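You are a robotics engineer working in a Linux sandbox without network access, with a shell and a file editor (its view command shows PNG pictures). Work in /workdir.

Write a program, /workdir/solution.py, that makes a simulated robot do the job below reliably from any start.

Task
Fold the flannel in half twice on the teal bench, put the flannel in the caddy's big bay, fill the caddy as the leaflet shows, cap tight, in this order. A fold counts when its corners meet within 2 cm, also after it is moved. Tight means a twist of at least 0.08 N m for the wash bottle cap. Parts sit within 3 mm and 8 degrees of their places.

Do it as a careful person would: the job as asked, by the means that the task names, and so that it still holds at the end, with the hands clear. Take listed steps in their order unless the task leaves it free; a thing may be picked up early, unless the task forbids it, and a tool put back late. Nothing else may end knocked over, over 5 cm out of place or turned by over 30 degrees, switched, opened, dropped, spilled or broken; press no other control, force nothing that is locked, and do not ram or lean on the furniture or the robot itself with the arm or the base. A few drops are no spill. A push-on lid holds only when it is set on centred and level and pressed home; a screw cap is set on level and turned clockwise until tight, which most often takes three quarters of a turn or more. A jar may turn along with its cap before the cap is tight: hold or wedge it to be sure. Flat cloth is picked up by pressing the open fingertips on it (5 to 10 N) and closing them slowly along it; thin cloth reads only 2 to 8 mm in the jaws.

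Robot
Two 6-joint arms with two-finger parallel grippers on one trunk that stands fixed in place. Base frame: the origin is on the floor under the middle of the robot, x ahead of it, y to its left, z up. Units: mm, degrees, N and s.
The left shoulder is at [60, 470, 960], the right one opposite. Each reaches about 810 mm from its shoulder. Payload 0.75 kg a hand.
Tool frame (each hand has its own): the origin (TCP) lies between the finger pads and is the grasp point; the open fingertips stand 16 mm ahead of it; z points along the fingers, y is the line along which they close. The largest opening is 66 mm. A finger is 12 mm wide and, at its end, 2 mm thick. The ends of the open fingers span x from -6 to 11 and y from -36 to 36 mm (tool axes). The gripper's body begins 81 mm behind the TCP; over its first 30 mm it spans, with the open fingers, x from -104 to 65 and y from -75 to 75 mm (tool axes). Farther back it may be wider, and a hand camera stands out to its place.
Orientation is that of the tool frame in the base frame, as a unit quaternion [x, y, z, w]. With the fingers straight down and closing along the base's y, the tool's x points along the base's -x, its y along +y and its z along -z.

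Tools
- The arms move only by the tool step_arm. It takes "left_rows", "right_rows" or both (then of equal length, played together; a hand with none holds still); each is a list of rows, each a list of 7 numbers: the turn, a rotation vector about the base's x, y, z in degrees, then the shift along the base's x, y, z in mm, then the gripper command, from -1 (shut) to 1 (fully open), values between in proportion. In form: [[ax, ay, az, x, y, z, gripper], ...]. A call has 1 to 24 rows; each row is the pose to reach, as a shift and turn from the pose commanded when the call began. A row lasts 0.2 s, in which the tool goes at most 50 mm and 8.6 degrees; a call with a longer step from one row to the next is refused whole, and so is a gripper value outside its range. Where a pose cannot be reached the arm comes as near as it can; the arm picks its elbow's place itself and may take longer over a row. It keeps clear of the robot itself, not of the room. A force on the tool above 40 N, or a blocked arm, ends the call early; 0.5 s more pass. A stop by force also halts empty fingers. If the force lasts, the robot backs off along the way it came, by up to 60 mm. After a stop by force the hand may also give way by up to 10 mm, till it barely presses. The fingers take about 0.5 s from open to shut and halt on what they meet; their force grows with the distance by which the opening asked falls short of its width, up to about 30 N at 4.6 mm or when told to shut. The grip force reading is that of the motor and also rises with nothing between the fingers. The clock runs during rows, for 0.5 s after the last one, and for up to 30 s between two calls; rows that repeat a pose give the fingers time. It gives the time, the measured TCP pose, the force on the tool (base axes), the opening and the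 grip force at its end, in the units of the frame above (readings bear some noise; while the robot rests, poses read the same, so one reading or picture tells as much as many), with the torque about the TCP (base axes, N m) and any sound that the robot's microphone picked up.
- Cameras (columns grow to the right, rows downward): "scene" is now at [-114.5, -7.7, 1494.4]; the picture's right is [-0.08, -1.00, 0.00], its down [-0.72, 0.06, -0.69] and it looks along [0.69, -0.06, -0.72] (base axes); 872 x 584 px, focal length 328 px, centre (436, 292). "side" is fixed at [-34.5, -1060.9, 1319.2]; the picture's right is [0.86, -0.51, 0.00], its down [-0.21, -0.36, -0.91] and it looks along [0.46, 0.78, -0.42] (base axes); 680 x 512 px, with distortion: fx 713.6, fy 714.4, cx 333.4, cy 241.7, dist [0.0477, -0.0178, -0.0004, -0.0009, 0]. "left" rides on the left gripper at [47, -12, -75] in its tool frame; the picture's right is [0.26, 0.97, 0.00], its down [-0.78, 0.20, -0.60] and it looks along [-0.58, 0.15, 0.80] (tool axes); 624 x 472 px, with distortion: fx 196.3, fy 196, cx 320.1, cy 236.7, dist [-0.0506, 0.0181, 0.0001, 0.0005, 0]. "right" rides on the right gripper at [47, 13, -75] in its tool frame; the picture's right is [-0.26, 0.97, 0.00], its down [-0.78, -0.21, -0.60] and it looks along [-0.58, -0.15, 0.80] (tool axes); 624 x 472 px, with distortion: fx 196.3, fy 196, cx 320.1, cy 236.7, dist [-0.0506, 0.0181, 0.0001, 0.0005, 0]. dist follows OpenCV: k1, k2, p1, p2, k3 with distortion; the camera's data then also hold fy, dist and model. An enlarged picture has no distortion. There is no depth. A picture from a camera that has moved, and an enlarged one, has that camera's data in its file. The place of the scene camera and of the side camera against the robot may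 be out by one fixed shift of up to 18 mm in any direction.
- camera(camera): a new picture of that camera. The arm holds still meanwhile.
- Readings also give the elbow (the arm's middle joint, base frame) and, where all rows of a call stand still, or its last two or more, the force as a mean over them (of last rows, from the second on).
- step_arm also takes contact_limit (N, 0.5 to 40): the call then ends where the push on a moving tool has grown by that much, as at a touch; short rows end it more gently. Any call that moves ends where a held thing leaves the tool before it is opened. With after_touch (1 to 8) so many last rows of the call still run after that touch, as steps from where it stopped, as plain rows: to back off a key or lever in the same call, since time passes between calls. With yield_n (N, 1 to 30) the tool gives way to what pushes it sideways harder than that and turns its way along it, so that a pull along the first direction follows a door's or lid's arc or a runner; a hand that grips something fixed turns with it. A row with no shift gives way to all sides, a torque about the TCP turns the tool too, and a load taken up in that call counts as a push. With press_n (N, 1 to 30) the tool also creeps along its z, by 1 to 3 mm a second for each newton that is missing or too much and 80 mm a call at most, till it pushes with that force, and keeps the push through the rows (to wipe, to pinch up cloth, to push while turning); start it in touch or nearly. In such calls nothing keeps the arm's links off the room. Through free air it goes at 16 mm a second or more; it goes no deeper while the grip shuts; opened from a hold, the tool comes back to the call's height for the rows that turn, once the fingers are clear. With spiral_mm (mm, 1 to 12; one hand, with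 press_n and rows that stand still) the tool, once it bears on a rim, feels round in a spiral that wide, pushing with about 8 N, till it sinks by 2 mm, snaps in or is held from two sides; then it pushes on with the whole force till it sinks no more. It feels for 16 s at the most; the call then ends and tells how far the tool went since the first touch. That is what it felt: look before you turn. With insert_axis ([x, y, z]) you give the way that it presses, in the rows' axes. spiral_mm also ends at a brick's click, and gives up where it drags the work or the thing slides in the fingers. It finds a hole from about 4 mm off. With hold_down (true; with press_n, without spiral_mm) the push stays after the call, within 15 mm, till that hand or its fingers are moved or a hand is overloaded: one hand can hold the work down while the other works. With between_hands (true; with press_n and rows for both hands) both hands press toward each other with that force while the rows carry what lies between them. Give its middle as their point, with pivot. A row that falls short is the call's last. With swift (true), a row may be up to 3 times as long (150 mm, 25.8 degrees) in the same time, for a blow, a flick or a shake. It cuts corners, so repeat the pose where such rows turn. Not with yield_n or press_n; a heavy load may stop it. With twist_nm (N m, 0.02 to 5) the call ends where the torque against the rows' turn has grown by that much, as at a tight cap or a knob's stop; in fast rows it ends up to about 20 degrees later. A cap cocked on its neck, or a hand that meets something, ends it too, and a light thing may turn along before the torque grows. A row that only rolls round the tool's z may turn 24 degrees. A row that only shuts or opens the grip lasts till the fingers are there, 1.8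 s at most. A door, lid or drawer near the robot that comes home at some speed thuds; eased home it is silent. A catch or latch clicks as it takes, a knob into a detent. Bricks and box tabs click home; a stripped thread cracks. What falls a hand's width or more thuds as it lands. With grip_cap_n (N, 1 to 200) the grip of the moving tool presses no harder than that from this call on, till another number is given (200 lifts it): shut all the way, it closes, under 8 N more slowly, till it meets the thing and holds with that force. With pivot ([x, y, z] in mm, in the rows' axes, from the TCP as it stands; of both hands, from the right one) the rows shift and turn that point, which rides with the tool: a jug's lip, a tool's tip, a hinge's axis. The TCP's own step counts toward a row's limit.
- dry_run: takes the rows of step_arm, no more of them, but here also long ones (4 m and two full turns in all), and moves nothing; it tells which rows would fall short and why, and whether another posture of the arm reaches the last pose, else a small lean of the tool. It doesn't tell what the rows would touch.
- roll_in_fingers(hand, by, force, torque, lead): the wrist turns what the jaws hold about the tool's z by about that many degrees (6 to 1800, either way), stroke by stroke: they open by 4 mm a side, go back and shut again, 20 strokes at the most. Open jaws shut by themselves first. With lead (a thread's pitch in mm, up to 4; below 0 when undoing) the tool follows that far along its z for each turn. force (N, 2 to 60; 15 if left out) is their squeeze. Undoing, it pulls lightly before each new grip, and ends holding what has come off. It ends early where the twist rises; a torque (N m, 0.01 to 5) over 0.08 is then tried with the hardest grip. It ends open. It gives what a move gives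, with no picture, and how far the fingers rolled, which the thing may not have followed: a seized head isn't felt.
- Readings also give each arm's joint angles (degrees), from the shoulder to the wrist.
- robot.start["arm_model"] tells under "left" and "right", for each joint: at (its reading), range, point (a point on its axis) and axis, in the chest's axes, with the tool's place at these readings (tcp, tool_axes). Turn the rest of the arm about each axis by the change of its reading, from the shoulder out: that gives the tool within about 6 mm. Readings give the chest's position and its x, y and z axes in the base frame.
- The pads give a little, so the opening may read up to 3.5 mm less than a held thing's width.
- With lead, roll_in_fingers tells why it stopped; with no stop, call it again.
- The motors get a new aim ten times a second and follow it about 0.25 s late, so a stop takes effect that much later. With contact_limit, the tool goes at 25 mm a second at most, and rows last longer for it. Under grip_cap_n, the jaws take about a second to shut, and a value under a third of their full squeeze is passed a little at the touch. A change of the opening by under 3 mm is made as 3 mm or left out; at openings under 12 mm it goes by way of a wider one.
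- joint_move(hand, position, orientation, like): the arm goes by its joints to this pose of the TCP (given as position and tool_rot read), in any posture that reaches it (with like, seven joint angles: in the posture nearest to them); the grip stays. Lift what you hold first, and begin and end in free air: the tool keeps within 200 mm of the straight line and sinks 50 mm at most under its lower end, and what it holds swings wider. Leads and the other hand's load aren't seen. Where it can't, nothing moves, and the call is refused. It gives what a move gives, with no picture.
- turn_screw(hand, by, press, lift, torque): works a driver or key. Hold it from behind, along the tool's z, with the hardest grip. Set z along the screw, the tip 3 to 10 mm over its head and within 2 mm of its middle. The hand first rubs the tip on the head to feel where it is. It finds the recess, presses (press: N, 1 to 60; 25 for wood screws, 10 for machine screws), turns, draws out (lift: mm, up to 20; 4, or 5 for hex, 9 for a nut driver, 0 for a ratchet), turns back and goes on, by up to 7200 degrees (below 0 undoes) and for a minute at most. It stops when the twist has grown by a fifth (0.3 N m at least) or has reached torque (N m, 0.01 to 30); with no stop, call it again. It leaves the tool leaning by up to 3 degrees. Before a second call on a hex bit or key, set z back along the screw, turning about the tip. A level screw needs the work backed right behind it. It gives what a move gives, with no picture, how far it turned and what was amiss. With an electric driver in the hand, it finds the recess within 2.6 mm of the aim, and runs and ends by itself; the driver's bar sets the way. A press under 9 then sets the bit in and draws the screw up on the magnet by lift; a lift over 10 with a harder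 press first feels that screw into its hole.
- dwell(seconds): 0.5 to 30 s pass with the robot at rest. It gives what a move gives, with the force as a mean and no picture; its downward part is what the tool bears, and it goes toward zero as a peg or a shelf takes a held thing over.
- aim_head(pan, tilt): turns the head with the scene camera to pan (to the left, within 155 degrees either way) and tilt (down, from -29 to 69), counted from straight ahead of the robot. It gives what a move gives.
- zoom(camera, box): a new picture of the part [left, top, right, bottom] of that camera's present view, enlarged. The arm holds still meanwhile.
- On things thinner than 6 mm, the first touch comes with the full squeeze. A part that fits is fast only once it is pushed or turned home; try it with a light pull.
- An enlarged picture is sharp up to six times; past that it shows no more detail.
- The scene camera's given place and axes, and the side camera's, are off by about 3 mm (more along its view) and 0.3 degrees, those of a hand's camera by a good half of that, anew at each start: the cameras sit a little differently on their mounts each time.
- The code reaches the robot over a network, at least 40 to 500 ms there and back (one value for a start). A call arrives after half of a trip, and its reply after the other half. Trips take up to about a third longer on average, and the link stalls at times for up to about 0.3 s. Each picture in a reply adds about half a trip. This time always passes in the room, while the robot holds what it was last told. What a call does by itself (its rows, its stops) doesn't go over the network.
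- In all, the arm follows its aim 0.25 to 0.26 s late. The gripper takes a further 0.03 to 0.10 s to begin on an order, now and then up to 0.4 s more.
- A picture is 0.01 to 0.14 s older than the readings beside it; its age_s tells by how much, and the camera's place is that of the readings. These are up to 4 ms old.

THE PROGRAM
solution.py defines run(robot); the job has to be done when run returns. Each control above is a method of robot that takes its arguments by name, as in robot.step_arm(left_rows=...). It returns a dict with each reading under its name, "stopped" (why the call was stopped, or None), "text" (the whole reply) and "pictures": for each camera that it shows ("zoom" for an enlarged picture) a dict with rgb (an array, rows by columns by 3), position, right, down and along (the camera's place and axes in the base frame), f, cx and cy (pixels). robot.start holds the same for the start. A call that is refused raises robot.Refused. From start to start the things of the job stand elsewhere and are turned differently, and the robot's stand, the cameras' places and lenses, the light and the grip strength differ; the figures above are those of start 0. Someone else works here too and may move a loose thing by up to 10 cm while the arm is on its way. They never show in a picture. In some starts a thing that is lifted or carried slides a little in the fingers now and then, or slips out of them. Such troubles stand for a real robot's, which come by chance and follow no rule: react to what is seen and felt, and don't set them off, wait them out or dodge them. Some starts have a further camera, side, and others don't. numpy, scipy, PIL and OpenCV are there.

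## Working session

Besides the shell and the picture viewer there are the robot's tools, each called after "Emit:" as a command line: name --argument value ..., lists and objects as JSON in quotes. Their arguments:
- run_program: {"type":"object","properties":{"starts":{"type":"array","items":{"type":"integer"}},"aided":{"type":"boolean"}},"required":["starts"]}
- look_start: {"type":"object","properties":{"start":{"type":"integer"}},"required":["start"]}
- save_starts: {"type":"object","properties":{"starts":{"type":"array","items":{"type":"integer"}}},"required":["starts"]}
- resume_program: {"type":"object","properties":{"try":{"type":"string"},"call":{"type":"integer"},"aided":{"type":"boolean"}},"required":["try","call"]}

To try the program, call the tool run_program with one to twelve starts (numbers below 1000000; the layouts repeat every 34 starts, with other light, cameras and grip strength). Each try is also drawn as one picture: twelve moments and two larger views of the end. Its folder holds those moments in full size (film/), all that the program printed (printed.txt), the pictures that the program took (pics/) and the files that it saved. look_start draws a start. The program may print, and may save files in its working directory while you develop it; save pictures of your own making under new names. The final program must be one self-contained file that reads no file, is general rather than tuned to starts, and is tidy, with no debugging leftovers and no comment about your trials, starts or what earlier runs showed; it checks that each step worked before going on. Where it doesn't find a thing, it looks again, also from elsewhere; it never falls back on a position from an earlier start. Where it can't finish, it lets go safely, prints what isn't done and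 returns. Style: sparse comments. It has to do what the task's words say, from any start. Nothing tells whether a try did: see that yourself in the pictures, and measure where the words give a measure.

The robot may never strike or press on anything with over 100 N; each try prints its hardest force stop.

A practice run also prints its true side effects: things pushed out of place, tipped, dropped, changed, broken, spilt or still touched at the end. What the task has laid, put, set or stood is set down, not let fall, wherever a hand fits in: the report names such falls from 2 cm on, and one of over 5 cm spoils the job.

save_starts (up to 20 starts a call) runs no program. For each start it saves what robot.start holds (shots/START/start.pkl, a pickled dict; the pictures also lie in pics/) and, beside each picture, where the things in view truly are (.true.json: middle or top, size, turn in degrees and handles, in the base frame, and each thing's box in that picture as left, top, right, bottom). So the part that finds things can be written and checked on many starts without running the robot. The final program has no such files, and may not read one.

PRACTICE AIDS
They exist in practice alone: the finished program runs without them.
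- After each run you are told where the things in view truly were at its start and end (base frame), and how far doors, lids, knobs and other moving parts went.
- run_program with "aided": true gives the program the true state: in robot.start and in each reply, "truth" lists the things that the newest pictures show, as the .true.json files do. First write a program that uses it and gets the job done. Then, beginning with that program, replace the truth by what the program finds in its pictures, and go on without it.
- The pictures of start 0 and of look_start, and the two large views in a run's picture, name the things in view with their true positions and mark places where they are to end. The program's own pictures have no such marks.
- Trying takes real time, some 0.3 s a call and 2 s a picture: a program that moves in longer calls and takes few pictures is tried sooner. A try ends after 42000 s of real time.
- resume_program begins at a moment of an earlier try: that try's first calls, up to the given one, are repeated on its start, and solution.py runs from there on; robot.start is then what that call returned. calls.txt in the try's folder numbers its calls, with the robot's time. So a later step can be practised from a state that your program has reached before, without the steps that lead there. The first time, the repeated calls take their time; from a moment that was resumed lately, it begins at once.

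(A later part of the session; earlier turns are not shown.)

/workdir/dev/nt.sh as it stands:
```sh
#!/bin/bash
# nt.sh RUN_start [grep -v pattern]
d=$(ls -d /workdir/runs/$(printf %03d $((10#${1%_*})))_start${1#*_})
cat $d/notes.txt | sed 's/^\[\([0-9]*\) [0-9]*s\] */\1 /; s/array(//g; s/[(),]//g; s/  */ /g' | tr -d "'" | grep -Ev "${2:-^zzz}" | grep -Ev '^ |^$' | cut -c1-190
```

```bash
cd /workdir; cat src/b_arm.py src/y_job.py src/z_main.py
```

```text
# ---------------------------------------------------------------- arms

JOINTS = [0, 1, 3, 4, 5, 6]
LINKS, REACH = 606.0, 597.0
WRIST = 200.0
TIP = 16.0
OPEN = 66.0
STIFFNESS = vec(250e3, 500e3, 400e3, 60e3, 150e3, 20e3)
# Unknowns of an arm: joint zeros, foot shift and turn, camera mount shift and turn, sag.
DOUBT = np.r_[[2 * DEG] * 6, 11, 11, 5, [0.35 * DEG] * 3, [0.5] * 3, [0.25 * DEG] * 3, [0.3 * DEG] * 2]


class Arm:
    """One arm, moved in the bench's frame. It learns how its readings differ from where it truly is."""

    def __init__(self, robot, side):
        self.robot, self.side, self.reply = robot, side, robot.start
        model = robot.start["arm_model"][side]
        chest = np.array(robot.start["chest position"], float)
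        self.home = np.radians(model["at"])[JOINTS]
        self.limits = np.radians(model["range"])[JOINTS]
        self.points = np.array(model["point"], float)[JOINTS] + chest
        self.axes = unit(np.array(model["axis"], float)[JOINTS])
        self.tool = pose(np.array(model["tcp"]) + chest, square_up(np.array(model["tool_axes"]).T))
        self.shoulder = self.points[1]
        self.error = np.zeros(len(DOUBT))
        self.error_cov = np.diag(DOUBT ** 2)
        self.sightings = []
        self.grip = 1.0
        self.take(robot.start)
        self.wide = View(robot.start["pictures"][side])
        self.mounts, self.lenses = [inv(self.read) @ self.wide.told], []
        self.lens = self.mounts[0]
        self.find_fingers(self.wide)
        self.rest()

    def _chain(self, q):
        R, t = np.eye(3), np.zeros(3)
        points, axes = np.zeros((6, 3)), np.zeros((6, 3))
        for j in range(6):
            points[j], axes[j] = R @ self.points[j] + t, R @ self.axes[j]
            turn = rot(axes[j] * (q[j] - self.home[j]))
            R, t = turn @ R, turn @ (t - points[j]) + points[j]
        T = pose(t, R) @ self.tool
        return T, np.r_[np.cross(axes, T[:3, 3] - points).T, axes.T], points

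    def _true(self, q, error=None):
        e = self.error if error is None else error
        T, J, points = self._chain(q)
        out = [norm((points[4] - points[j])[:2]) / 500 for j in (1, 2)]
        T, J, _ = self._chain(q + e[:6] + np.r_[0, e[18:20] * out, 0, 0, 0])
        foot = pose(self.shoulder + e[6:9], rot(e[9:12])) @ pose(-self.shoulder)
        return foot @ T, J

    def _solve(self, T, q, forward):
        for _ in range(30):
            now, J = forward(q)[:2]
            miss = gap(T, now) * vec(1, 1, 1, 200, 200, 200)
            if norm(miss) < 0.01:
                break
            J = J * vec(1, 1, 1, 200, 200, 200)[:, None]
            step = np.linalg.solve(J.T @ J + 4 * np.eye(6), J.T @ miss)
            q = q + step * min(1, 0.4 / np.abs(step).max())
            q[2] = max(q[2], 19 * DEG)
        return q

    def take(self, reply):
        self.reply = reply
        x, y, z, w = unit(self.value("tool_rot"))
        R = rot(unit(vec(x, y, z)) * 2 * np.arctan2(norm(vec(x, y, z)), w))
        self.read = pose(self.value("position"), R)
        self.q = self._solve(self.read, np.radians(self.value("joint angles"))[JOINTS], self._chain)

    def value(self, name):
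        return np.array(self.reply[f"{self.side}_{name}"], float)

    @property
    def T(self):
        return self._true(self.q)[0] @ inv(self._chain(self.q)[0]) @ self.read

    @property
    def facing(self):
        return facing_of(self.aim)

    @property
    def roll(self):
        return wrap(self.facing - self.bearing(self.aim[:3, 3]))

    @property
    def width(self):
        return float(self.value("width"))

    def stretch(self, T):
        """How far beyond reach this tool pose lies (negative: within). Low down, the shoulder's range shortens it."""
        to = apply(T, (0, 0, -WRIST)) - self.shoulder - self.error[6:9]
        kink = 77.2 * DEG - self.limits[1, 1] - self.error[1] - np.arcsin(to[2] / norm(to))
        return norm(to) - min(REACH, LINKS * np.cos(max(kink, 0)))

    def bend(self, T):
        """By how many degrees the wrist is bent in this tool pose: in all, and downward."""
        to = apply(T, (0, 0, -WRIST)) - self.shoulder
        rise = np.arcsin(to[2] / norm(to)) - np.arccos(min(norm(to) / LINKS, 1))
        along, under = (T[:3, 2] @ (toward(heading(to)) * np.cos(a) + UP * np.sin(a)) for a in (rise, rise - np.pi / 2))
        return np.degrees(np.arccos(along)), np.degrees(np.arctan2(under, along))

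    def bearing(self, p):
        return heading(np.asarray(p)[:2] - self.shoulder[:2])

    # Seeing

    def _camera(self, q, error):
        return self._true(q, error)[0] @ self.lens @ pose(error[12:15], rot(error[15:18]))

    def _camera_slopes(self, q):
        T = self._camera(q, self.error)
        return T, np.stack([gap(self._camera(q, self.error + d), T) / d.sum()
                            for d in np.diag(DOUBT * 0.01)], 1)

    def camera_cov(self):
        H = self._camera_slopes(self.q)[1]
        return H @ self.error_cov @ H.T + spread(0.5, 0.15)

    def placed(self, view):
        view.tool = self.T
        view.T = view.tool @ self.lens @ pose(self.error[12:15], rot(self.error[15:18]))
        return view

    def look(self, around=None):
        """A picture from the hand, enlarged about these points if any are given."""
        if around is None:
            picture = self.robot.camera(camera=self.side)["pictures"][self.side]
        else:
            box = self.placed(copy.copy(self.wide)).box_about(around)
            picture = self.robot.zoom(camera=self.side, box=box)["pictures"]["zoom"]
        view = View(picture)
        self.mounts = self.mounts[-30:] + [inv(self.read) @ view.told]
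        self.read = view.told @ inv(mean_pose(self.mounts))
        self.q = self._solve(self.read, self.q, self._chain)
        self.placed(view)
        for side in (-1, 1):
            for part in FINGER:
                view.hide(apply(view.tool, (part + vec(0, self.width / 2, 0)) * vec(1, side, 1)))
        return view

    def find_fingers(self, view):
        lens = fit_fingers(view, mean_pose(self.mounts), self.width)
        if lens is not None:
            self.lenses.append(lens)
            self.lens = mean_pose(self.lenses)

    def learn(self, camera, cov):
        """Takes in that the camera, at the present joint readings, truly stands at this pose."""
        self.sightings.append((self.q.copy(), camera, np.linalg.inv(cov + spread(0.3, 0.08))))
        for _ in range(3):
            A, b = np.diag(DOUBT ** -2), -self.error / DOUBT ** 2
            for q, seen, weight in self.sightings:
                T, H = self._camera_slopes(q)
                miss = gap(seen, T)
                weight = weight / (1 + (miss @ weight @ miss / 60 if _ else 0))
                A, b = A + H.T @ weight @ H, b + H.T @ weight @ miss
            self.error_cov = np.linalg.inv(A)
            self.error = self.error + self.error_cov @ b
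        self.aim = self._true(self.goal)[0]

    # Moving

    def _lead(self, q):
        """How far each joint's command has to lead it: by its sag, by its friction on the side it moves to,
        and by what it gives under the tool's downward push."""
        T, J, points = self._chain(q)
        out = norm(((T[:3, 3] + points[4]) / 2 - self.shoulder)[:2])
        low = vec(-0.32, 0.1 - 0.0042 * out, -0.92, -0.04, -0.17, -0.2)
        high = vec(0.3, 0.28 - 0.0014 * out, -0.14, 0.08, 0.12, 0.25)
        return ((high + low) + self.trend * (high - low)) / 2 * DEG + self.bias - self.push * J[2] / STIFFNESS

    def rest(self):
        """Takes the arm to be held just where it is, as it is after a stop."""
        self.trend, self.bias, self.push, self.adrift = np.zeros(6), np.zeros(6), 0.0, True
        self.command, self.aim, self.goal = self._chain(self.q + self._lead(self.q))[0], self.T, self.q

    def sync(self):
        """In free air: sets the commanded pose outright, if a stop has left it unknown."""
        if not self.adrift:
            return
        self.rest()
        T = self.command
        half = rotvec_of(T[:3, :3]) / 2
        quaternion = np.r_[unit(half) * np.sin(norm(half)), np.cos(norm(half))]
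        try:
            self.take(self.robot.joint_move(hand=self.side, position=T[:3, 3].tolist(), orientation=quaternion.tolist(),
                                             like=self.value("joint angles").tolist()))
        except self.robot.Refused:
            return
        self.aim, self.goal, self.adrift = self.T, self.q, False

    def commands(self, path, trim=False):
        """The commands that take the tool along these poses. With trim, the last move's miss is made up for."""
        q, commands = self.q, []
        if path[-1][2, 3] > self.aim[2, 3] + 8:
            self.push = 0.0
        for T in path:
            goal = self._solve(T, q, self._true)
            trend = np.clip(self.trend + (goal - q) / (0.08 * DEG), -1, 1)
            if trim and not commands:
                gain = np.where(trend * self.trend > 0, 1.0, 0.55) * vec(0.7, 0.7, 0.65, 0.45, 0.45, 0.45)
                self.bias = np.clip(self.bias + gain * (self.goal - q), -1.5 * DEG, 1.5 * DEG)
            self.bias = self.bias * np.exp(-np.abs(goal - q).max() / (40 * DEG))
            q, self.trend = goal, trend
            commands.append(self.holding(q))
        self.aim, self.goal = path[-1], q
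        return commands

    def holding(self, q):
        aim = q + self._lead(q)
        aim[2] = max(aim[2], 15 * DEG)
        return self._chain(aim)[0]

    def follow(self, path, width=None, trim=False, **options):
        """Plays tool poses, one a row."""
        play({self: (self.commands(path, trim), self.grip_for(width))}, **options)

    def grip_for(self, width):
        return self.grip if width is None else np.clip(np.asarray(width) / 33 - 1, -1, 1)

    def go(self, *stops, **options):
        go({self: stops}, **options)

    def raised(self, T, height):
        """T lifted to at least this height over the bench, and drawn in if it has to be."""
        T = shifted(T, UP * max(BENCH + height - T[2, 3], 0))
        while self.stretch(T) > 0:
            T = shifted(T, -2 * toward(self.bearing(T[:3, 3])))
        return T

    def arc(self, start, end, step=130.0):
        """Poses from start to end on an arc about the shoulder, so as to stay within reach and not wind the wrist up."""
        def unswung(T):
            way = self.bearing(T[:3, 3])
            turn = rot(UP * -way * DEG)
            roll = wrap(facing_of(T) - way)
            return vec(way, roll), pose(turn @ (T[:3, 3] - self.shoulder), rot(UP * -roll * DEG) @ turn @ T[:3, :3])

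        (a, A), (b, B) = unswung(start), unswung(end)
        count = int(max(norm(end[:3, 3] - start[:3, 3]), 3 * abs(b - a)[1], 200 * norm(gap(B, A)[3:])) / step) + 1
        poses = []
        for s in np.linspace(0, 1, count + 1):
            (way, roll), T = (a + (b - a) * s) * DEG, nudged(A, gap(B, A) * s)
            poses.append(self.raised(pose(self.shoulder + rot(UP * way) @ T[:3, 3], rot(UP * (way + roll)) @ T[:3, :3]), -99))
        return poses[:-1] + [end]

    def swing(self, T, speed=230.0, **options):
        self.go(*self.arc(self.aim, T)[1:], speed=speed, **options)

    def settle(self, T, point=(0, 0, 0), within=0.8, depth=1.2, turn=1.0, tries=6):
        """Corrects the pose until this point of the tool lies so near to where T would have it."""
        for left in range(tries, -1, -1):
            now = self.T
            miss, twist = apply(T, point) - apply(now, point), gap(T, now)[3:]
            near = norm(miss[:2]) <= within and abs(miss[2]) <= depth and norm(twist) <= turn * DEG
            note('   settle', miss, twist / DEG)  #dev
            if near or not left:
                return near
            R = rot(twist * np.clip(2 * norm(twist) / (turn * DEG) - 1, 0, 1)) @ now[:3, :3]
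            miss[2] *= np.clip(2 * abs(miss[2]) / depth - 1, 0, 1)
            goal = pose(apply(now, point) + miss - R @ np.asarray(point, float), R)
            self.follow([goal], trim=True)

    def set_width(self, width, rows=1, **options):
        set_widths([self], width, rows, **options)


def play(moves, **options):
    """Sends commanded poses and grips, the same number for each arm."""
    arms = list(moves)
    count = len(moves[arms[0]][0])
    rows = {arm: [] for arm in arms}
    last = {arm: arm.command for arm in arms}
    for k in range(count):
        steps = {arm: gap(moves[arm][0][k], last[arm]) for arm in arms}
        parts = int(max(max(norm(d[:3]) / 49, norm(d[3:]) / (8.4 * DEG)) for d in steps.values())) + 1
        for arm in arms:
            grip = np.broadcast_to(moves[arm][1], count)[k]
            rows[arm] += [(nudged(last[arm], steps[arm] * (i + 1) / parts), grip) for i in range(parts)]
            last[arm] = moves[arm][0][k]
    for first in range(0, len(rows[arms[0]]), 24):
        call = {}
        for arm in arms:
            batch = [(gap(T, arm.command), grip) for T, grip in rows[arm][first:first + 24]]
            call[f"{arm.side}_rows"] = [[float(v) for v in (*np.degrees(d[3:]), *d[:3], grip)] for d, grip in batch]
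        reply = arms[0].robot.step_arm(**call, **options)
        stop = reply["stopped"] or next((name for name in reply if "out of reach" in name), None)
        for arm in arms:
            arm.take(reply)
            arm.command, arm.grip = rows[arm][first:first + 24][-1]
            if norm(gap(arm.command, arm.read) * vec(1, 1, 1, 200, 200, 200)) > 70:
                stop = stop or f"the {arm.side} hand did not get there"
        if stop:
            for arm in arms:
                arm.rest()
            raise Stopped(stop)


def go(stops, speed=200.0, width=None, trim=False, **options):
    """Moves each arm in straight lines through its tool poses, in step, easing out at the last."""
    paths = {arm: [arm.aim] for arm in stops}
    legs = list(zip(*stops.values()))
    for leg in legs:
        steps = {arm: gap(T, paths[arm][-1]) for arm, T in zip(stops, leg)}
        shift, turn = (max(norm(d[part]) for d in steps.values()) for part in (slice(3), slice(3, 6)))
        count = int(max(shift / (0.2 * speed), turn / (min(7.5, speed / 15) * DEG))) + 1
        shares = np.arange(1, count + 1) / count
        if leg is legs[-1] and max(shift, 200 * turn) / count > 10:
            shares = np.r_[shares[:-1], 1 - 0.4 / count, 1 - 0.12 / count, 1 - 0.02 / count, 1]
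        for arm, path in paths.items():
            path += [nudged(path[-1], steps[arm] * s) for s in shares]
    play({arm: (arm.commands(path[1:], trim), arm.grip_for(width)) for arm, path in paths.items()}, **options)


def set_widths(arms, width, rows=1, **options):
    """Moves the fingers, over so many rows, with the arms still."""
    play({arm: ([arm.command] * rows, np.linspace(arm.grip, arm.grip_for(width), rows + 1)[1:])
          for arm in arms}, **options)
# ---------------------------------------------------------------- the job

class Job(Folding):
    def steps(self):
        return [("make out the bench", self.get_ready), ("fold the flannel", self.first_fold),
                ("fold it again", self.second_fold), ("put it in the big bay", self.stow),
                ("fill the caddy", self.fill), ("screw the cap on tight", self.cap_bottle)]

    def attempt(self, step):
        """Runs a step. Returns what kept it from working, if anything did."""
        try:
            step()
        except (Trouble, self.robot.Refused, ValueError, np.linalg.LinAlgError) as trouble:
            note('TROUBLE', traceback.format_exc())  #dev
            return trouble
        return None

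    def do(self, steps):
        for k, (_, step) in enumerate(steps):
            trouble = self.attempt(step)
            if trouble:
                print(f"Not done: {'; '.join(name for name, _ in steps[k:])} ({trouble})")
                break
        for step in (self.unload, self.let_be, self.park_both):
            self.attempt(step)
def run(robot):
    job = Job(robot)
    job.do(job.steps())
```

```bash
cd /workdir/dev; ./nt.sh 066_22 'settle'; cat /workdir/runs/066_start22/notes.txt | grep -A22 TROUBLE | cut -c1-160
```

```text
7 survey 0.79 0.90 965 [433.85 -22.22 755.17] [-0.09 0.08 -0.03]
9 sight left 0.54 279 [ 2.06 5.45 4.26 -0.4 3.76 -0.42]
11 sight left 0.69 173 [-9.74 -4.51 4.82 0.27 2.16 1.58]
13 sight left 0.83 637 [15.62 6.96 0.51 0.08 0.89 -1.04]
15 sight left 0.68 260 [ 0.23 -0.27 0.94 -0.07 -0.04 0. ]
17 sight left 0.81 601 [ 1.2 2.69 -0.69 -0.43 0.26 -0.41]
19 sight left 0.54 305 [-0.12 0.18 -0.23 0.1 0.09 0.04]
22 sight right 0.82 485 [-5.46 2.07 -0.35 2.96 1.18 -1.13]
24 sight right 0.91 643 [ 0.62 1.01 -1.19 0.13 0.39 -0.08]
26 sight right 0.93 331 [-0.28 -1.37 -0.01 -0.1 -0.12 -0.02]
28 sight right 0.75 279 [-0.51 -0.08 -0.28 -0.06 0.03 -0. ]
30 sight right 0.98 783 [0.3 0.2 0.08 0.04 0.09 0.05]
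32 CHECKPOINT cal
33 outline [[274.0 475.0] [327.0 181.0] [625.0 229.0] [572.0 525.0]] [314.42 307.48] 9.76
33 TRUE flannel [[275 479 1] [329 183 1] [629 231 1] [575 528 3]] top 4.00 AB 304 DC 304 max 432
36 press [left 1.1 push 8.0 f 8.3 [-6.8 3.5]]
37 towed [ 0. -33.55 0. ] [-5.1 5.5 8. ] 0.85
41 outline [[272.0 441.0] [331.0 147.0] [626.0 201.0] [568.0 496.0]] [312.91 308.18] 10.84
41 TRUE flannel [[273 446 1] [332 149 1] [630 202 1] [571 499 3]] top 3.00 AB 303 DC 303 max 432
45 corner left [272.63 444.08] [0.78 3.31]
46 corner right [331.42 145.14] [ 0.57 -1.63]
48 press [left 2.0 push 5.0 f 12.5 [-3. 0.6] right -2.0 push 5.0 f 5.2 [ -6.4 -14. ]]
48 tips [left [ 2.45 -0.1 3.09] right [ 1.48 -2.25 1.28]]
49 shut 4.00 0.00
50 pinched 2.20 0.00 [right]
54 corner right [321.33 152.71] [-10.09 7.57]
56 press [right -1.9 push 6.0 f 7.5 [ -6.4 -16.5]]
56 tips [right [-0.26 -2.12 1.47]]
57 shut 2.20 1.40
58 pinched 2.20 1.10 []
61 corner left [430.24 447.55] [-4.9 25.2]
62 corner right None
64 corner left [428.84 446.85] [-1.4 -0.7]
65 corner right None
66 TRUE over [[386 440 10] [389 147 16] [464 148 1] [427 449 2]] top 23.00 AB 43 DC 76 max 305
66 over 0.79 [[8.6 8.2] [-2.3 -16.9]] 3.18 -0.42
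69 corner left [428.84 446.85] [-0. -0.]
70 corner right None
71 TRUE over [[391 439 10] [390 148 16] [464 148 1] [427 449 2]] top 23.00 AB 38 DC 76 max 304
71 over 0.78 [[4.5 8.2] [-5.6 -16.8]] -0.51 -0.29
71 CHECKPOINT over1
74 TROUBLE Traceback most recent call last:
<run_path>.Stopped: right hand out of reach approached as far as the arm can
82 END wall 284.68 cpu 9.87
[74 126s] TROUBLE Traceback (most recent call last):
  File "solution.py", line 2121, in attempt
    step()
    ~~~~^^
  File "solution.py", line 1973, in first_fold
    self.fold(outline, 1, TURNED_OVER, ((-85, -200), (-15, 200)), self.pattern.corners[:2])
    ~~~~~~~~~^^^^^^^^^^^^^^^^^^^^^^^^^^^^^^^^^^^^^^^^^^^^^^^^^^^^^^^^^^^^^^^^^^^^^^^^^^^^^^
  File "solution.py", line 1946, in fold
    self.press(self.hands, low - 2 * layers, 4, 2)
    ~~~~~~~~~~^^^^^^^^^^^^^^^^^^^^^^^^^^^^^^^^^^^^
  File "solution.py", line 1787, in press
    go({arm: [shifted(arm.aim, -UP * lower)] for arm in more}, speed=30)
    ~~^^^^^^^^^^^^^^^^^^^^^^^^^^^^^^^^^^^^^^^^^^^^^^^^^^^^^^^^^^^^^^^^^^
  File "solution.py", line 557, in go
    play({arm: (arm.commands(path[1:], trim), arm.grip_for(width)) for arm, path in paths.items()}, **options)
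    ~~~~^^^^^^^^^^^^^^^^^^^^^^^^^^^^^^^^^^^^^^^^^^^^^^^^^^^^^^^^^^^^^^^^^^^^^^^^^^^^^^^^^^^^^^^^^^^^^^^^^^^^^^
  File "solution.py", line 541, in play
    raise Stopped(stop)
<run_path>.Stopped: right hand out of reach, approached as far as the arm can

[82 144s] END wall 284.68 cpu 9.87
```

```bash
cd /workdir/dev; ./nt.sh 066_5 'settle|press |tips'; python3 corners.py 066_5 066_13 066_22
```

```text
7 survey 0.75 0.93 967 [ 529.89 -169.62 752.45] [-0.13 0.14 -0.01]
9 sight left 0.67 345 [-9.52 -3.59 1.33 -0.25 -0.56 0.63]
11 sight left 0.64 91 [-0.17 0.85 -0.93 -0.07 -0.34 0.14]
13 sight left 0.56 155 [ 0.75 1.23 -2.15 -0.13 0.17 0.32]
15 sight left 0.73 279 [ 0.33 1.89 -1.05 -0.14 -0.37 0.18]
17 sight left 0.80 199 [ 0.5 0.12 -0.69 0.02 -0.1 0.1 ]
19 sight left 0.62 376 [-0.03 -0.8 -0.44 -0.02 -0.09 -0.06]
22 sight right 0.77 464 [ 0.06 -3.95 2.59 0.47 3.59 -0.22]
24 sight right 0.89 566 [ 1.7 -0.03 -0.02 0.19 0.41 -0.17]
26 sight right 0.95 424 [ 0.96 -0.58 -0.17 0.01 0.01 -0.05]
28 sight right 0.80 379 [-0.16 0.5 -0.5 0.02 0.1 0.09]
30 sight right 0.91 674 [ 0.58 -0.06 -0.08 0. 0.03 0.03]
32 CHECKPOINT cal
33 outline [[319.0 292.0] [382.0 0.0] [678.0 57.0] [617.0 350.0]] [315.64 307.59] 11.46
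33 TRUE flannel [[320 294 1] [383 -1 1] [681 56 1] [619 352 3]] top 4.00 AB 305 DC 303 max 432
37 towed [28. 0. 0.] [-7.2 0.3 8.6] 1.69
41 outline [[347.0 316.0] [380.0 18.0] [681.0 46.0] [648.0 345.0]] [314.48 308.19] 5.86
41 TRUE flannel [[348 318 1] [381 17 1] [684 45 1] [651 345 3]] top 3.00 AB 304 DC 304 max 433
44 corner left [351.59 317.81] [4.7 1.43]
45 corner right [381.96 17.15] [ 2.06 -1.22]
49 shut 2.80 2.80
50 pinched 2.80 2.80 []
53 corner left [513.81 274.45] [-7.7 -0.7]
54 corner right [515.68 -27.75] [-2.1 -4.2]
56 corner left [516.61 270.25] [ 2.8 -4.2]
57 corner right [518.48 -27.05] [2.8 0.7]
58 TRUE over [[460 279 12] [466 -16 10] [520 -26 1] [515 272 2]] top 25.00 AB 56 DC 56 max 311
58 over 0.80 [[-1.9 -3.8] [-0.1 -2.4]] -1.03 -0.25
58 CHECKPOINT over1
64 TRUE unrolled [[506 276 16] [507 -4 12] [521 -26 1] [514 273 2]] top 17.00 AB 16 DC 28 max 303
69 TRUE patted [[506 276 16] [508 -4 12] [521 -25 1] [515 273 2]] top 17.00 AB 17 DC 27 max 302
74 TRUE patted [[505 276 16] [509 -4 12] [523 -24 1] [514 273 2]] top 17.00 AB 17 DC 27 max 301
74 CHECKPOINT fold1
79 outline [[375.0 269.0] [385.0 -33.0] [518.0 -22.0] [512.0 278.0]] [150.17 306.15] 2.36
79 TRUE flannel [[505 276 16] [509 -4 12] [523 -24 1] [514 273 2]] top 17.00 AB 17 DC 27 max 301
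87 slid [left [-10.5 5.9 8.1] right [-3.8 -9.2 8.9]]
88 CHECKPOINT turned
93 outline [[379.0 120.0] [381.0 -20.0] [687.0 -8.0] [680.0 128.0]] [310.68 152.33] 1.88
93 TRUE flannel [[687 -11 15] [402 -7 12] [383 -21 1] [683 -16 2]] top 17.00 AB 14 DC 26 max 304
96 corner left [377.59 114.86] [-1.3 -5.52]
97 corner right [383.2 -22.08] [ 2.31 -2.46]
102 shut 4.70 2.80
104 corner left None
105 corner right None
105 pinched 3.70 2.80 []
108 corner left [528.75 106.19] [ 3.5 -16.1]
109 corner right [513.76 -36.04] [-5.6 -6.3]
111 corner left [518.25 112.49] [-10.5 6.3]
112 corner right [513.06 -36.74] [-0.7 -0.7]
113 TRUE over [[513 -39 7] [491 -9 34] [489 -9 17] [510 -35 2]] top 45.00 AB 7 DC 17 max 46
113 over 0.66 [[9.0 2.5] [26.2 4.4]] 21.56 2.80
116 corner left [524.55 114.59] [6.3 2.1]
117 corner right [525.66 -36.04] [12.6 0.7]
118 TRUE over [[513 -39 9] [515 -7 34] [513 -6 16] [510 -35 2]] top 45.00 AB 9 DC 18 max 43
118 over 0.62 [[2.1 -0.0] [19.6 1.0]] 17.16 1.30
121 corner left [544.15 118.09] [19.6 3.5]
122 corner right [543.16 -20.64] [17.5 15.4]
123 TRUE over [[513 -40 8] [533 -8 30] [532 -5 14] [510 -36 2]] top 42.00 AB 8 DC 16 max 46
123 over 0.63 [[3.8 3.1] [20.6 16.0]] 10.18 6.54
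126 corner left [556.05 128.59] [11.9 10.5]
127 corner right [567.66 -6.64] [24.5 14. ]
128 TRUE over [[512 -40 10] [553 6 35] [553 9 18] [508 -37 2]] top 46.00 AB 9 DC 17 max 70
128 over 0.68 [[9.9 3.9] [30.6 20.8]] 17.20 8.42
128 CHECKPOINT over2
134 TRUE unrolled [[512 -40 10] [608 6 1] [595 24 16] [508 -37 2]] top 23.00 AB 9 DC 27 max 109
141 TRUE patted [[512 -40 10] [608 6 1] [595 24 16] [508 -37 2]] top 23.00 AB 9 DC 27 max 109
146 TRUE patted [[512 -40 10] [608 6 1] [595 24 16] [508 -37 2]] top 23.00 AB 9 DC 27 max 109
146 CHECKPOINT fold2
151 follow 0.90 934 [ 0.02 -0.06 -0.04 -0.03 0.01 -0.01]
151 packet 0.50436336 [[-183.0 286.0] [-184.0 143.0] [-1.0 176.0] [-17.0 315.0]] [193.6 171.46] 6.96 -70.80
151 TRUE packet [[512 -40 10] [608 6 1] [595 24 16] [508 -37 2]] top 23.00 AB 9 DC 27 max 109
159 slid [left [-5.6 4.9 5.6] right [ 2.5 4.1 -1.3]]
171 follow 0.89 929 [-0. 0. -0.03 -0.03 0.01 -0. ]
171 packet 0.503037 [[-152.0 345.0] [-183.0 187.0] [-48.0 127.0] [-23.0 316.0]] [182.91 195.36] -13.35 32.97
171 TRUE packet [[599 34 10] [585 148 1] [566 138 18] [595 32 2]] top 21.00 AB 9 DC 27 max 116
177 slid [left [-12.1 5.8 8.5] right [-0.1 0.9 5.1]]
189 follow 0.90 932 [ 0.01 -0. -0.04 -0.03 0.01 0. ]
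189 packet 0.5035405 [[-113.0 317.0] [-119.0 152.0] [24.0 116.0] [23.0 301.0]] [181.81 193.87] -5.18 42.35
189 TRUE packet [[657 36 11] [626 140 1] [609 127 20] [653 34 2]] top 21.00 AB 10 DC 29 max 109
189 CHECKPOINT beside
196 crease 1.90
205 TRUE pressed [[653 -77 16] [627 5 1] [610 0 12] [643 -80 11]] top 52.00 AB 12 DC 21 max 88
213 follow 0.88 751 [-0.03 -0.01 -0.07 -0.01 0.03 -0. ]
213 packet 0.51953125 [[-62.0 72.0] [-68.0 -99.0] [90.0 -106.0] [74.0 67.0]] [178.32 179.47] -0.18 33.97
213 TRUE packet [[688 -194 23] [670 -100 9] [662 -118 22] [683 -199 9]] top 47.00 AB 16 DC 24 max 100
222 follow 0.87 700 [ 0.03 -0.01 -0.1 -0.04 0.05 -0.01]
222 packet 0.51275444 [[-71.0 82.0] [-83.0 -76.0] [80.0 -104.0] [102.0 91.0]] [186. 196.] -4.40 42.78
222 TRUE packet [[688 -185 18] [667 -88 9] [657 -106 22] [678 -186 9]] top 40.00 AB 13 DC 24 max 100
231 follow 0.87 683 [ 0.01 0.02 -0.04 -0.03 0.02 0.01]
231 packet 0.5113337 [[-83.0 76.0] [-79.0 -86.0] [76.0 -104.0] [102.0 90.0]] [186. 194.] -2.14 49.06
231 TRUE packet [[685 -183 15] [662 -87 9] [653 -105 23] [674 -185 9]] top 40.00 AB 13 DC 25 max 99
239 follow 0.87 690 [-0.01 0.01 -0.04 -0.03 0.02 -0. ]
239 packet 0.51232433 [[-83.0 79.0] [-79.0 -84.0] [75.0 -103.0] [101.0 88.0]] [186. 196.] -2.65 50.82
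239 TRUE packet [[684 -181 16] [661 -85 9] [652 -103 23] [673 -183 9]] top 39.00 AB 13 DC 25 max 99
247 follow 0.87 671 [ 0.08 -0.09 -0.14 -0.05 0.02 -0.02]
247 packet 0.5104096 [[-83.0 80.0] [-78.0 -83.0] [73.0 -104.0] [101.0 95.0]] [186. 199.] -2.38 52.27
247 TRUE packet [[685 -181 15] [661 -84 9] [652 -102 22] [674 -182 9]] top 39.00 AB 13 DC 24 max 100
256 follow 0.87 681 [-0.05 0.07 -0.05 -0.03 0.02 0.02]
256 packet 0.50853324 [[-83.0 89.0] [-80.0 -82.0] [73.0 -102.0] [101.0 92.0]] [186. 198.] -3.42 50.59
256 TRUE packet [[684 -179 15] [660 -83 9] [651 -101 22] [673 -180 9]] top 38.00 AB 13 DC 24 max 99
264 follow 0.87 693 [-0.03 0.03 -0.01 -0.02 0.02 0.01]
264 packet 0.50962645 [[-83.0 89.0] [-79.0 -81.0] [73.0 -102.0] [101.0 91.0]] [186. 198.] -3.52 52.84
264 TRUE packet [[684 -178 15] [660 -82 9] [651 -100 23] [673 -180 9]] top 37.00 AB 13 DC 25 max 99
269 TROUBLE Traceback most recent call last:
<run_path>.Trouble: the flannel could not be brought into the bay
271 END wall 975.12 cpu 21.99
== 066_5
064 unrolled  A-B [-8  3 14]  D-C [-13 -22  11]
069 patted    A-B [-9  3 14]  D-C [-13 -21  11]
074 patted    A-B [-9  3 14]  D-C [-13 -20  11]
079 flannel   A-B [-9  3 14]  D-C [-13 -20  11]
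093 flannel   A-B [-5  4 13]  D-C [-14 -19  11]
134 unrolled  A[ 3 4 8]        D[ -45 99 -1]    C[ -63 86 14]    zB 2 max 109 (2d 109)
141 patted    A[ 3 4 8]        D[ -45 99 -1]    C[ -63 86 14]    zB 2 max 109 (2d 109)
146 patted    A[ 3 4 8]        D[ -45 99 -1]    C[ -63 86 14]    zB 2 max 109 (2d 109)
151 packet    A[ 3 4 8]        D[ -45 99 -1]    C[ -63 86 14]    zB 2 max 109 (2d 109)
171 packet    A[ 3 4 8]        D[ -60 100 -1]   C[ -73 83 16]    zB 2 max 116 (2d 116)
189 packet    A[ 3 3 9]        D[ -54 95 -1]    C[ -67 78 18]    zB 2 max 109 (2d 109)
205 pressed   A[ 9 5 5]        D[ -32 80 -10]   C[ -48 72  1]    zB 11 max 88 (2d 88)
213 packet    A[ 4 6 14]       D[ -35 93  0]    C[ -39 74 13]    zB 9 max 100 (2d 100)
222 packet    A[ 9 3 9]        D[ -34 93  0]    C[ -39 73 13]    zB 9 max 100 (2d 99)
231 packet    A[ 10 4 6]       D[ -34 93  0]    C[ -39 73 14]    zB 9 max 99 (2d 99)
239 packet    A[ 10 4 7]       D[ -33 93  0]    C[ -38 73 14]    zB 9 max 99 (2d 99)
247 packet    A[ 11 3 6]       D[ -34 93  0]    C[ -39 73 13]    zB 9 max 100 (2d 100)
256 packet    A[ 10 3 6]       D[ -35 92  0]    C[ -39 72 13]    zB 9 max 99 (2d 99)
264 packet    A[ 10 4 6]       D[ -34 93  0]    C[ -39 73 14]    zB 9 max 99 (2d 99)
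== 066_13
068 unrolled  A-B [-12  -1  15]  D-C [ -2 -11  13]
073 patted    A-B [-2 -3  9]  D-C [ -1 -11  13]
078 patted    A-B [-1 -3  8]  D-C [ -1 -10  13]
083 flannel   A-B [-1 -3  8]  D-C [ -1 -10  13]
096 flannel   A-B [18  7 25]  D-C [-1 -7 13]
135 unrolled  A[ 4 6 1]        D[ -4 23 10]     C[ -5 10 11]     zB 1 max 26 (2d 24)
142 patted    A[ 4 7 1]        D[ -4 23 8]      C[ -6 10 9]      zB 2 max 25 (2d 24)
147 patted    A[ 4 7 1]        D[ -4 23 8]      C[ -6 11 9]      zB 2 max 25 (2d 24)
152 packet    A[ 4 7 1]        D[ -4 23 8]      C[ -6 11 9]      zB 2 max 25 (2d 24)
169 packet    A[ 4 7 0]        D[ -5 25 7]      C[ -5 14 9]      zB 2 max 26 (2d 25)
187 packet    A[ 5 8 1]        D[ -5 25 9]      C[ -5 15 10]     zB 1 max 27 (2d 25)
203 pressed   A[ 5 8 0]        D[ -7 26 1]      C[ -8 16 12]     zB 1 max 27 (2d 27)
211 packet    A[ 5 4 2]        D[ -6 23 10]     C[ -2 4 11]      zB 9 max 26 (2d 24)
== 066_22
```

```bash
cd /workdir/dev; cat kv.py | head -50; python3 kv.py 66_5 4 400 58,64,74,93,96,97,108,109,111,112,113,118
```

```text
# kv.py RUN_start cols width calls...   montage of kept views
from lib import *
r,s=sys.argv[1].split('_'); cols,w=int(sys.argv[2]),int(sys.argv[3])
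sel=sys.argv[4:]
calls=[int(a) for a in sel if a.isdigit()] or None; whats=[a for a in sel if not a.isdigit()]
ims=[];names=[]
for v,k in kept_views(int(r),int(s),calls):
    if whats and k.get('what') not in whats: continue
    im=bgr(v.rgb)
    for key,col in (('guess',(255,0,0)),('seen',(0,255,0)),('marks',(0,255,255)),('ends',(255,0,255)),('lines',(255,255,255))):
        p=k.get(key)
        if p is not None and np.shape(p)[-1]==3:
            for u in v.project(np.reshape(p,(-1,3))): cv2.circle(im,tuple(int(a) for a in u),1 if key=='lines' else 4,col,-1)
    ims.append(cv2.resize(im,(w,int(w*.7)),interpolation=cv2.INTER_AREA)); names.append(k['file'][-7:-4]+' '+str(k.get('what')))
save(montage(ims,cols,names,1.0)); print(len(ims))Traceback (most recent call last):
  File "/workdir/dev/kv.py", line 15, in <module>
    save(montage(ims,cols,names,1.0)); print(len(ims))
         ~~~~~~~^^^^^^^^^^^^^^^^^^^^
  File "/workdir/tools_m.py", line 3, in montage
    h=max(i.shape[0] for i in ims); w=max(i.shape[1] for i in ims)
ValueError: max() iterable argument is empty
```

```bash
cd /workdir; cat src/f_flannel.py src/m_bench.py
```

```text
# ---------------------------------------------------------------- seeing the flannel

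HALF = 151.5
SQUARE = np.array([[-1, 1, 0], [-1, -1, 0], [1, -1, 0], [1, 1, 0]], float)


def redness(view):
    way, strength, _ = tones(view)
    return strength * np.cos(way * DEG)


def cream(view, near):
    """How much each pixel looks like one of the flannel's cream lines."""
    way, _, light = tones(view)
    red, ridge = redness(view), light - cv2.GaussianBlur(light, (0, 0), 7 * view.scale(near))
    return (np.clip(np.minimum(red - 0.24, 0.66 - red) / 0.08, 0, 1) * np.clip(ridge / 0.12, 0, 1)
            * (way < -12) * ~view.hidden).astype(np.float32)


def flannel_points(view, low, high, height, least=0.45, step=1.0):
    """The points of the bench's plan that the flannel covers within these bounds."""
    plan = Plan(low, high, step)
    red, valid = plan.warp(view, BENCH + height, redness(view))
    labels, count = ndimage.label(closed(ndimage.binary_opening((red > least) & valid), 7 / step))
    sizes = np.bincount(labels.ravel())[1:]
    points = plan.xy[labels == sizes.argmax() + 1] if count else np.zeros((0, 2))
    return np.c_[points, np.full(len(points), BENCH)]


class Outline:
    """The flannel's outline: its pose, half sizes, and corners from near left round by near right."""

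    def __init__(self, points):
        middle, size, turn = cv2.minAreaRect(points[:, :2].astype(np.float32))
        local = apply(inv(flat_pose(*middle, wrap(turn, 90))), points)
        self.points, self.half = points, np.ptp(local, axis=0) / 2
        self.corners = points[(local @ SQUARE.T).argmax(0)]

    @property
    def yaw(self):
        near_left, near_right, far_right, far_left = self.corners
        return heading(far_left + far_right - near_left - near_right + np.cross(near_left + far_left - near_right - far_right, UP))

    @property
    def T(self):
        return flat_pose(*self.corners.mean(0)[:2], self.yaw)

    def measures(self, along, across, within):
        return np.abs(2 * self.half[:2] - (along, across)).max() < within

    def complete(self):
        """Makes up, from the other three, a corner of the open flannel whose tip is hidden."""
        excess = self.corners.T @ (1, -1, 1, -1)
        for k in (0, 2):
            if excess @ unit(self.corners[k - 2] - self.corners[k]) > 3:
                self.corners[k] -= excess


def laid_on(ends, marks, T):
    """The level pose that lays two ends, which have the pose T within it, on these marks."""
    ends = apply(T, ends)
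    turn = flat_pose(0, 0, heading(marks[0] - marks[1]) - heading(ends[0] - ends[1]), 0)
    return pose(marks.mean(0)) @ turn @ pose(-ends.mean(0))


def corner_in(view, guess, ahead, inward, height, inset):
    """Where the near edge and a side edge meet, going by their first centimetres; None if that does not show."""
    points = flannel_points(view, guess - 70, guess + 70, height, step=0.7)
    if len(points) < 1000:
        return None
    a, b = points @ ahead, points @ inward
    tip = (a + b).argmin()
    near, side = a[np.abs(b - b[tip] - inset) < 6].min(), b[np.abs(a - a[tip] - 18) < 10].min()
    corner = ahead * near + inward * side + UP * BENCH
    beside = corner + UP * height + np.array([inset * inward - 4 * ahead, 18 * ahead - 4 * inward])
    return corner if norm(corner - guess) < 30 and view.sees(view.project(beside)).all() else None


class Pattern:
    """The open flannel's corners and cream lines in its own frame. They show where a layer lies, either side up."""

    def __init__(self, view, outline):
        self.T = outline.T
        plan = Plan(outline.corners.min(0), outline.corners.max(0), 2.5)
        lines = plan.xy[plan.warp(view, BENCH + 2, cream(view, outline.T[:3, 3]))[0] > 0.6]
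        self.corners = apply(inv(self.T), outline.corners)
        self.lines = apply(inv(self.T), np.c_[lines, np.full(len(lines), BENCH)])
        across = apply(inv(self.T), outline.points)
        across = across[np.abs(across[:, 0]) < 8, 1]
        self.middles = np.array([[0, across.max(), 0], [0, across.min(), 0]])

    def patch(self, low, high):
        lines = self.lines[((self.lines[:, :2] > low) & (self.lines[:, :2] < high)).all(1)]
        return lines[::len(lines) // 400 + 1]

    def find(self, view, guess, low, high, reach=22.0):
        """The pose, near guess, of the flat patch between these bounds, and how much of its lines shows there."""
        points = apply(guess, self.patch(low, high))
        middle = points.mean(0)
        like = cv2.GaussianBlur(cream(view, middle), (0, 0), 1.5 * view.scale(middle))
        best, step = np.zeros(3), vec(reach, reach, 8 * DEG)
        for count in (6, 2, 2, 2, 2):
            step = step / count
            draws = best + lattice((-count,) * 3, (count,) * 3, 1) * step
            turned = (points - middle)[:, :2] @ (1, 1j) * np.exp(1j * draws[:, 2:]) + draws[:, :2] @ [[1], [1j]]
            pixels = view.project(middle + np.stack([turned.real, turned.imag, np.zeros(turned.shape)], -1))
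            scores = (view.pick(like, pixels) * view.sees(pixels, 0)).mean(1)
            best = draws[scores.argmax()]
        return pose(middle + np.r_[best[:2], 0], rot(UP * best[2])) @ pose(-middle) @ guess, float(scores.max())
# ---------------------------------------------------------------- getting to know the bench

class Bench:
    """The two arms and the scene camera, brought into one frame by way of the caddy."""

    def __init__(self, robot):
        self.robot = robot
        self.hands = self.left, self.right = Arm(robot, "left"), Arm(robot, "right")
        self.scene_fix = np.eye(4)
        self.caddy = self.area = self.leaflet = None

    def scene(self, around=None):
        """A scene picture, enlarged about these points if any are given."""
        if around is None:
            view = self.wide = View(self.robot.camera(camera="scene")["pictures"]["scene"])
        else:
            self.wide.T = self.scene_fix @ self.wide.told
            view = View(self.robot.zoom(camera="scene", box=self.wide.box_about(around))["pictures"]["zoom"])
        view.T = self.scene_fix @ view.told
        return view

    def rise(self, arm, height):
        if arm.aim[2, 3] < BENCH + height - 10:
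            arm.go(arm.raised(arm.aim, height))
        arm.sync()

    def park(self, arm):
        side = np.sign(arm.shoulder[1])
        target = hand_pose(arm.shoulder + vec(270, -20 * side, 80), 0)
        self.rise(arm, 170)
        if norm(gap(target, arm.T)[:3]) > 40:
            arm.swing(target)

    def park_both(self):
        for arm in self.hands:
            self.park(arm)

    def find_caddy(self):
        """Finds the caddy with the scene camera; the first sight of it fixes that camera's place."""
        self.park_both()
        for pan, tilt in ((-4, 49), (-4, 58), (-25, 49), (20, 49), (-4, 40)):
            first = self.caddy is None
            doubt = vec(12, 12, 11, 0.35 * DEG, 0.35 * DEG, 2 * DEG) if first else vec(8, 8, 1, 0.2 * DEG, 0.2 * DEG, 2 * DEG)
            self.robot.aim_head(pan=pan, tilt=tilt)
            score, rough = spot_caddy(self.scene())
            if score < 0.25:
                continue
            fit = fit_caddy(self.scene(apply(rough, OUTLINE * 1.12)), rough, np.diag(doubt ** 2))
            note('survey', score, fit.share, fit.count, fit.T[:3, 3], rotvec_of(fit.T[:3, :3]) / DEG)  #dev
            if fit.share > (0.55 if first else 0.4):
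                self.caddy = flat_pose(*fit.T[:2, 3], heading(fit.T[:3, 0]))
                if first:
                    self.scene_fix, self.area = self.caddy @ inv(fit.T), self.caddy[:3, 3].copy()
                    self.wide.T = self.scene_fix @ self.wide.told
                if self.leaflet is None:
                    self.leaflet = spot_leaflet(self.wide, self.caddy)
                if self.leaflet is not None:
                    return
        raise Trouble("the caddy and its leaflet were not found")

    def follow_caddy(self, view):
        """Brings the caddy's place up to date from a scene view, or else looks for it anew."""
        fit = fit_caddy(view, self.caddy, np.diag(vec(4, 4, 1, 0.2 * DEG, 0.2 * DEG, 1.5 * DEG) ** 2))
        note('follow', fit.share, fit.count, gap(fit.T, self.caddy) / vec(1, 1, 1, DEG, DEG, DEG))  #dev
        if fit.share < 0.55:
            return self.find_caddy()
        self.caddy = flat_pose(*fit.T[:2, 3], heading(fit.T[:3, 0]))

    def sight(self, arm, view):
        """Corrects an arm's model, and the view, by the caddy in its picture."""
        M = lever(self.caddy[:3, 3] - view.eye)
        fit = fit_caddy(view, self.caddy, M @ arm.camera_cov() @ M.T)
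        camera = self.caddy @ inv(fit.T) @ view.T
        note('sight', arm.side, fit.share, fit.count, gap(camera, view.T) / vec(1, 1, 1, DEG, DEG, DEG))  #dev
        if fit.share < 0.55 or fit.count < 120:
            return False
        M = lever(view.eye - self.caddy[:3, 3])
        arm.learn(camera, M @ np.linalg.inv(fit.info + 1e-6 * np.eye(6)) @ M.T)
        view.T = camera
        return True

    def calibrate(self, arm):
        middle = apply(self.caddy, (-30, 0, 0))
        way, far = arm.bearing(middle), norm((middle - arm.shoulder)[:2])
        good = 0
        for swing, back, height, turn, lean in ((0, 140, 190, 0, 0), (16, 170, 140, 25, 0), (-16, 60, 140, -25, 20),
                                                (0, 230, 130, 0, 25), (8, 40, 150, 45, -8), (-8, 120, 220, -10, 0)):
            p = arm.shoulder + toward(way + swing) * min(far - back, 540 + 2 * lean)
            p[2] = BENCH + height
            facing = heading(middle - p)
            arm.swing(hand_pose(p, way + np.clip(wrap(facing - way) + turn, -70, 70), lean, way + swing))
            view = arm.look()
            arm.find_fingers(view)
            good += self.sight(arm, view)
            if good == 5:
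                break
        return good >= 3

    def get_ready(self):
        self.find_caddy()
        for arm in self.hands:
            for _ in range(3):
                if self.calibrate(arm):
                    break
                self.find_caddy()
            else:
                raise Trouble(f"the {arm.side} hand could not make out the caddy")
            self.park(arm)
        checkpoint(self, 'cal')  #dev
```

```bash
cd /workdir/dev; python3 kv.py 66_5 4 400 58 64 74 93 96 97 108 109 111 112 113 118
```

```text
12
```

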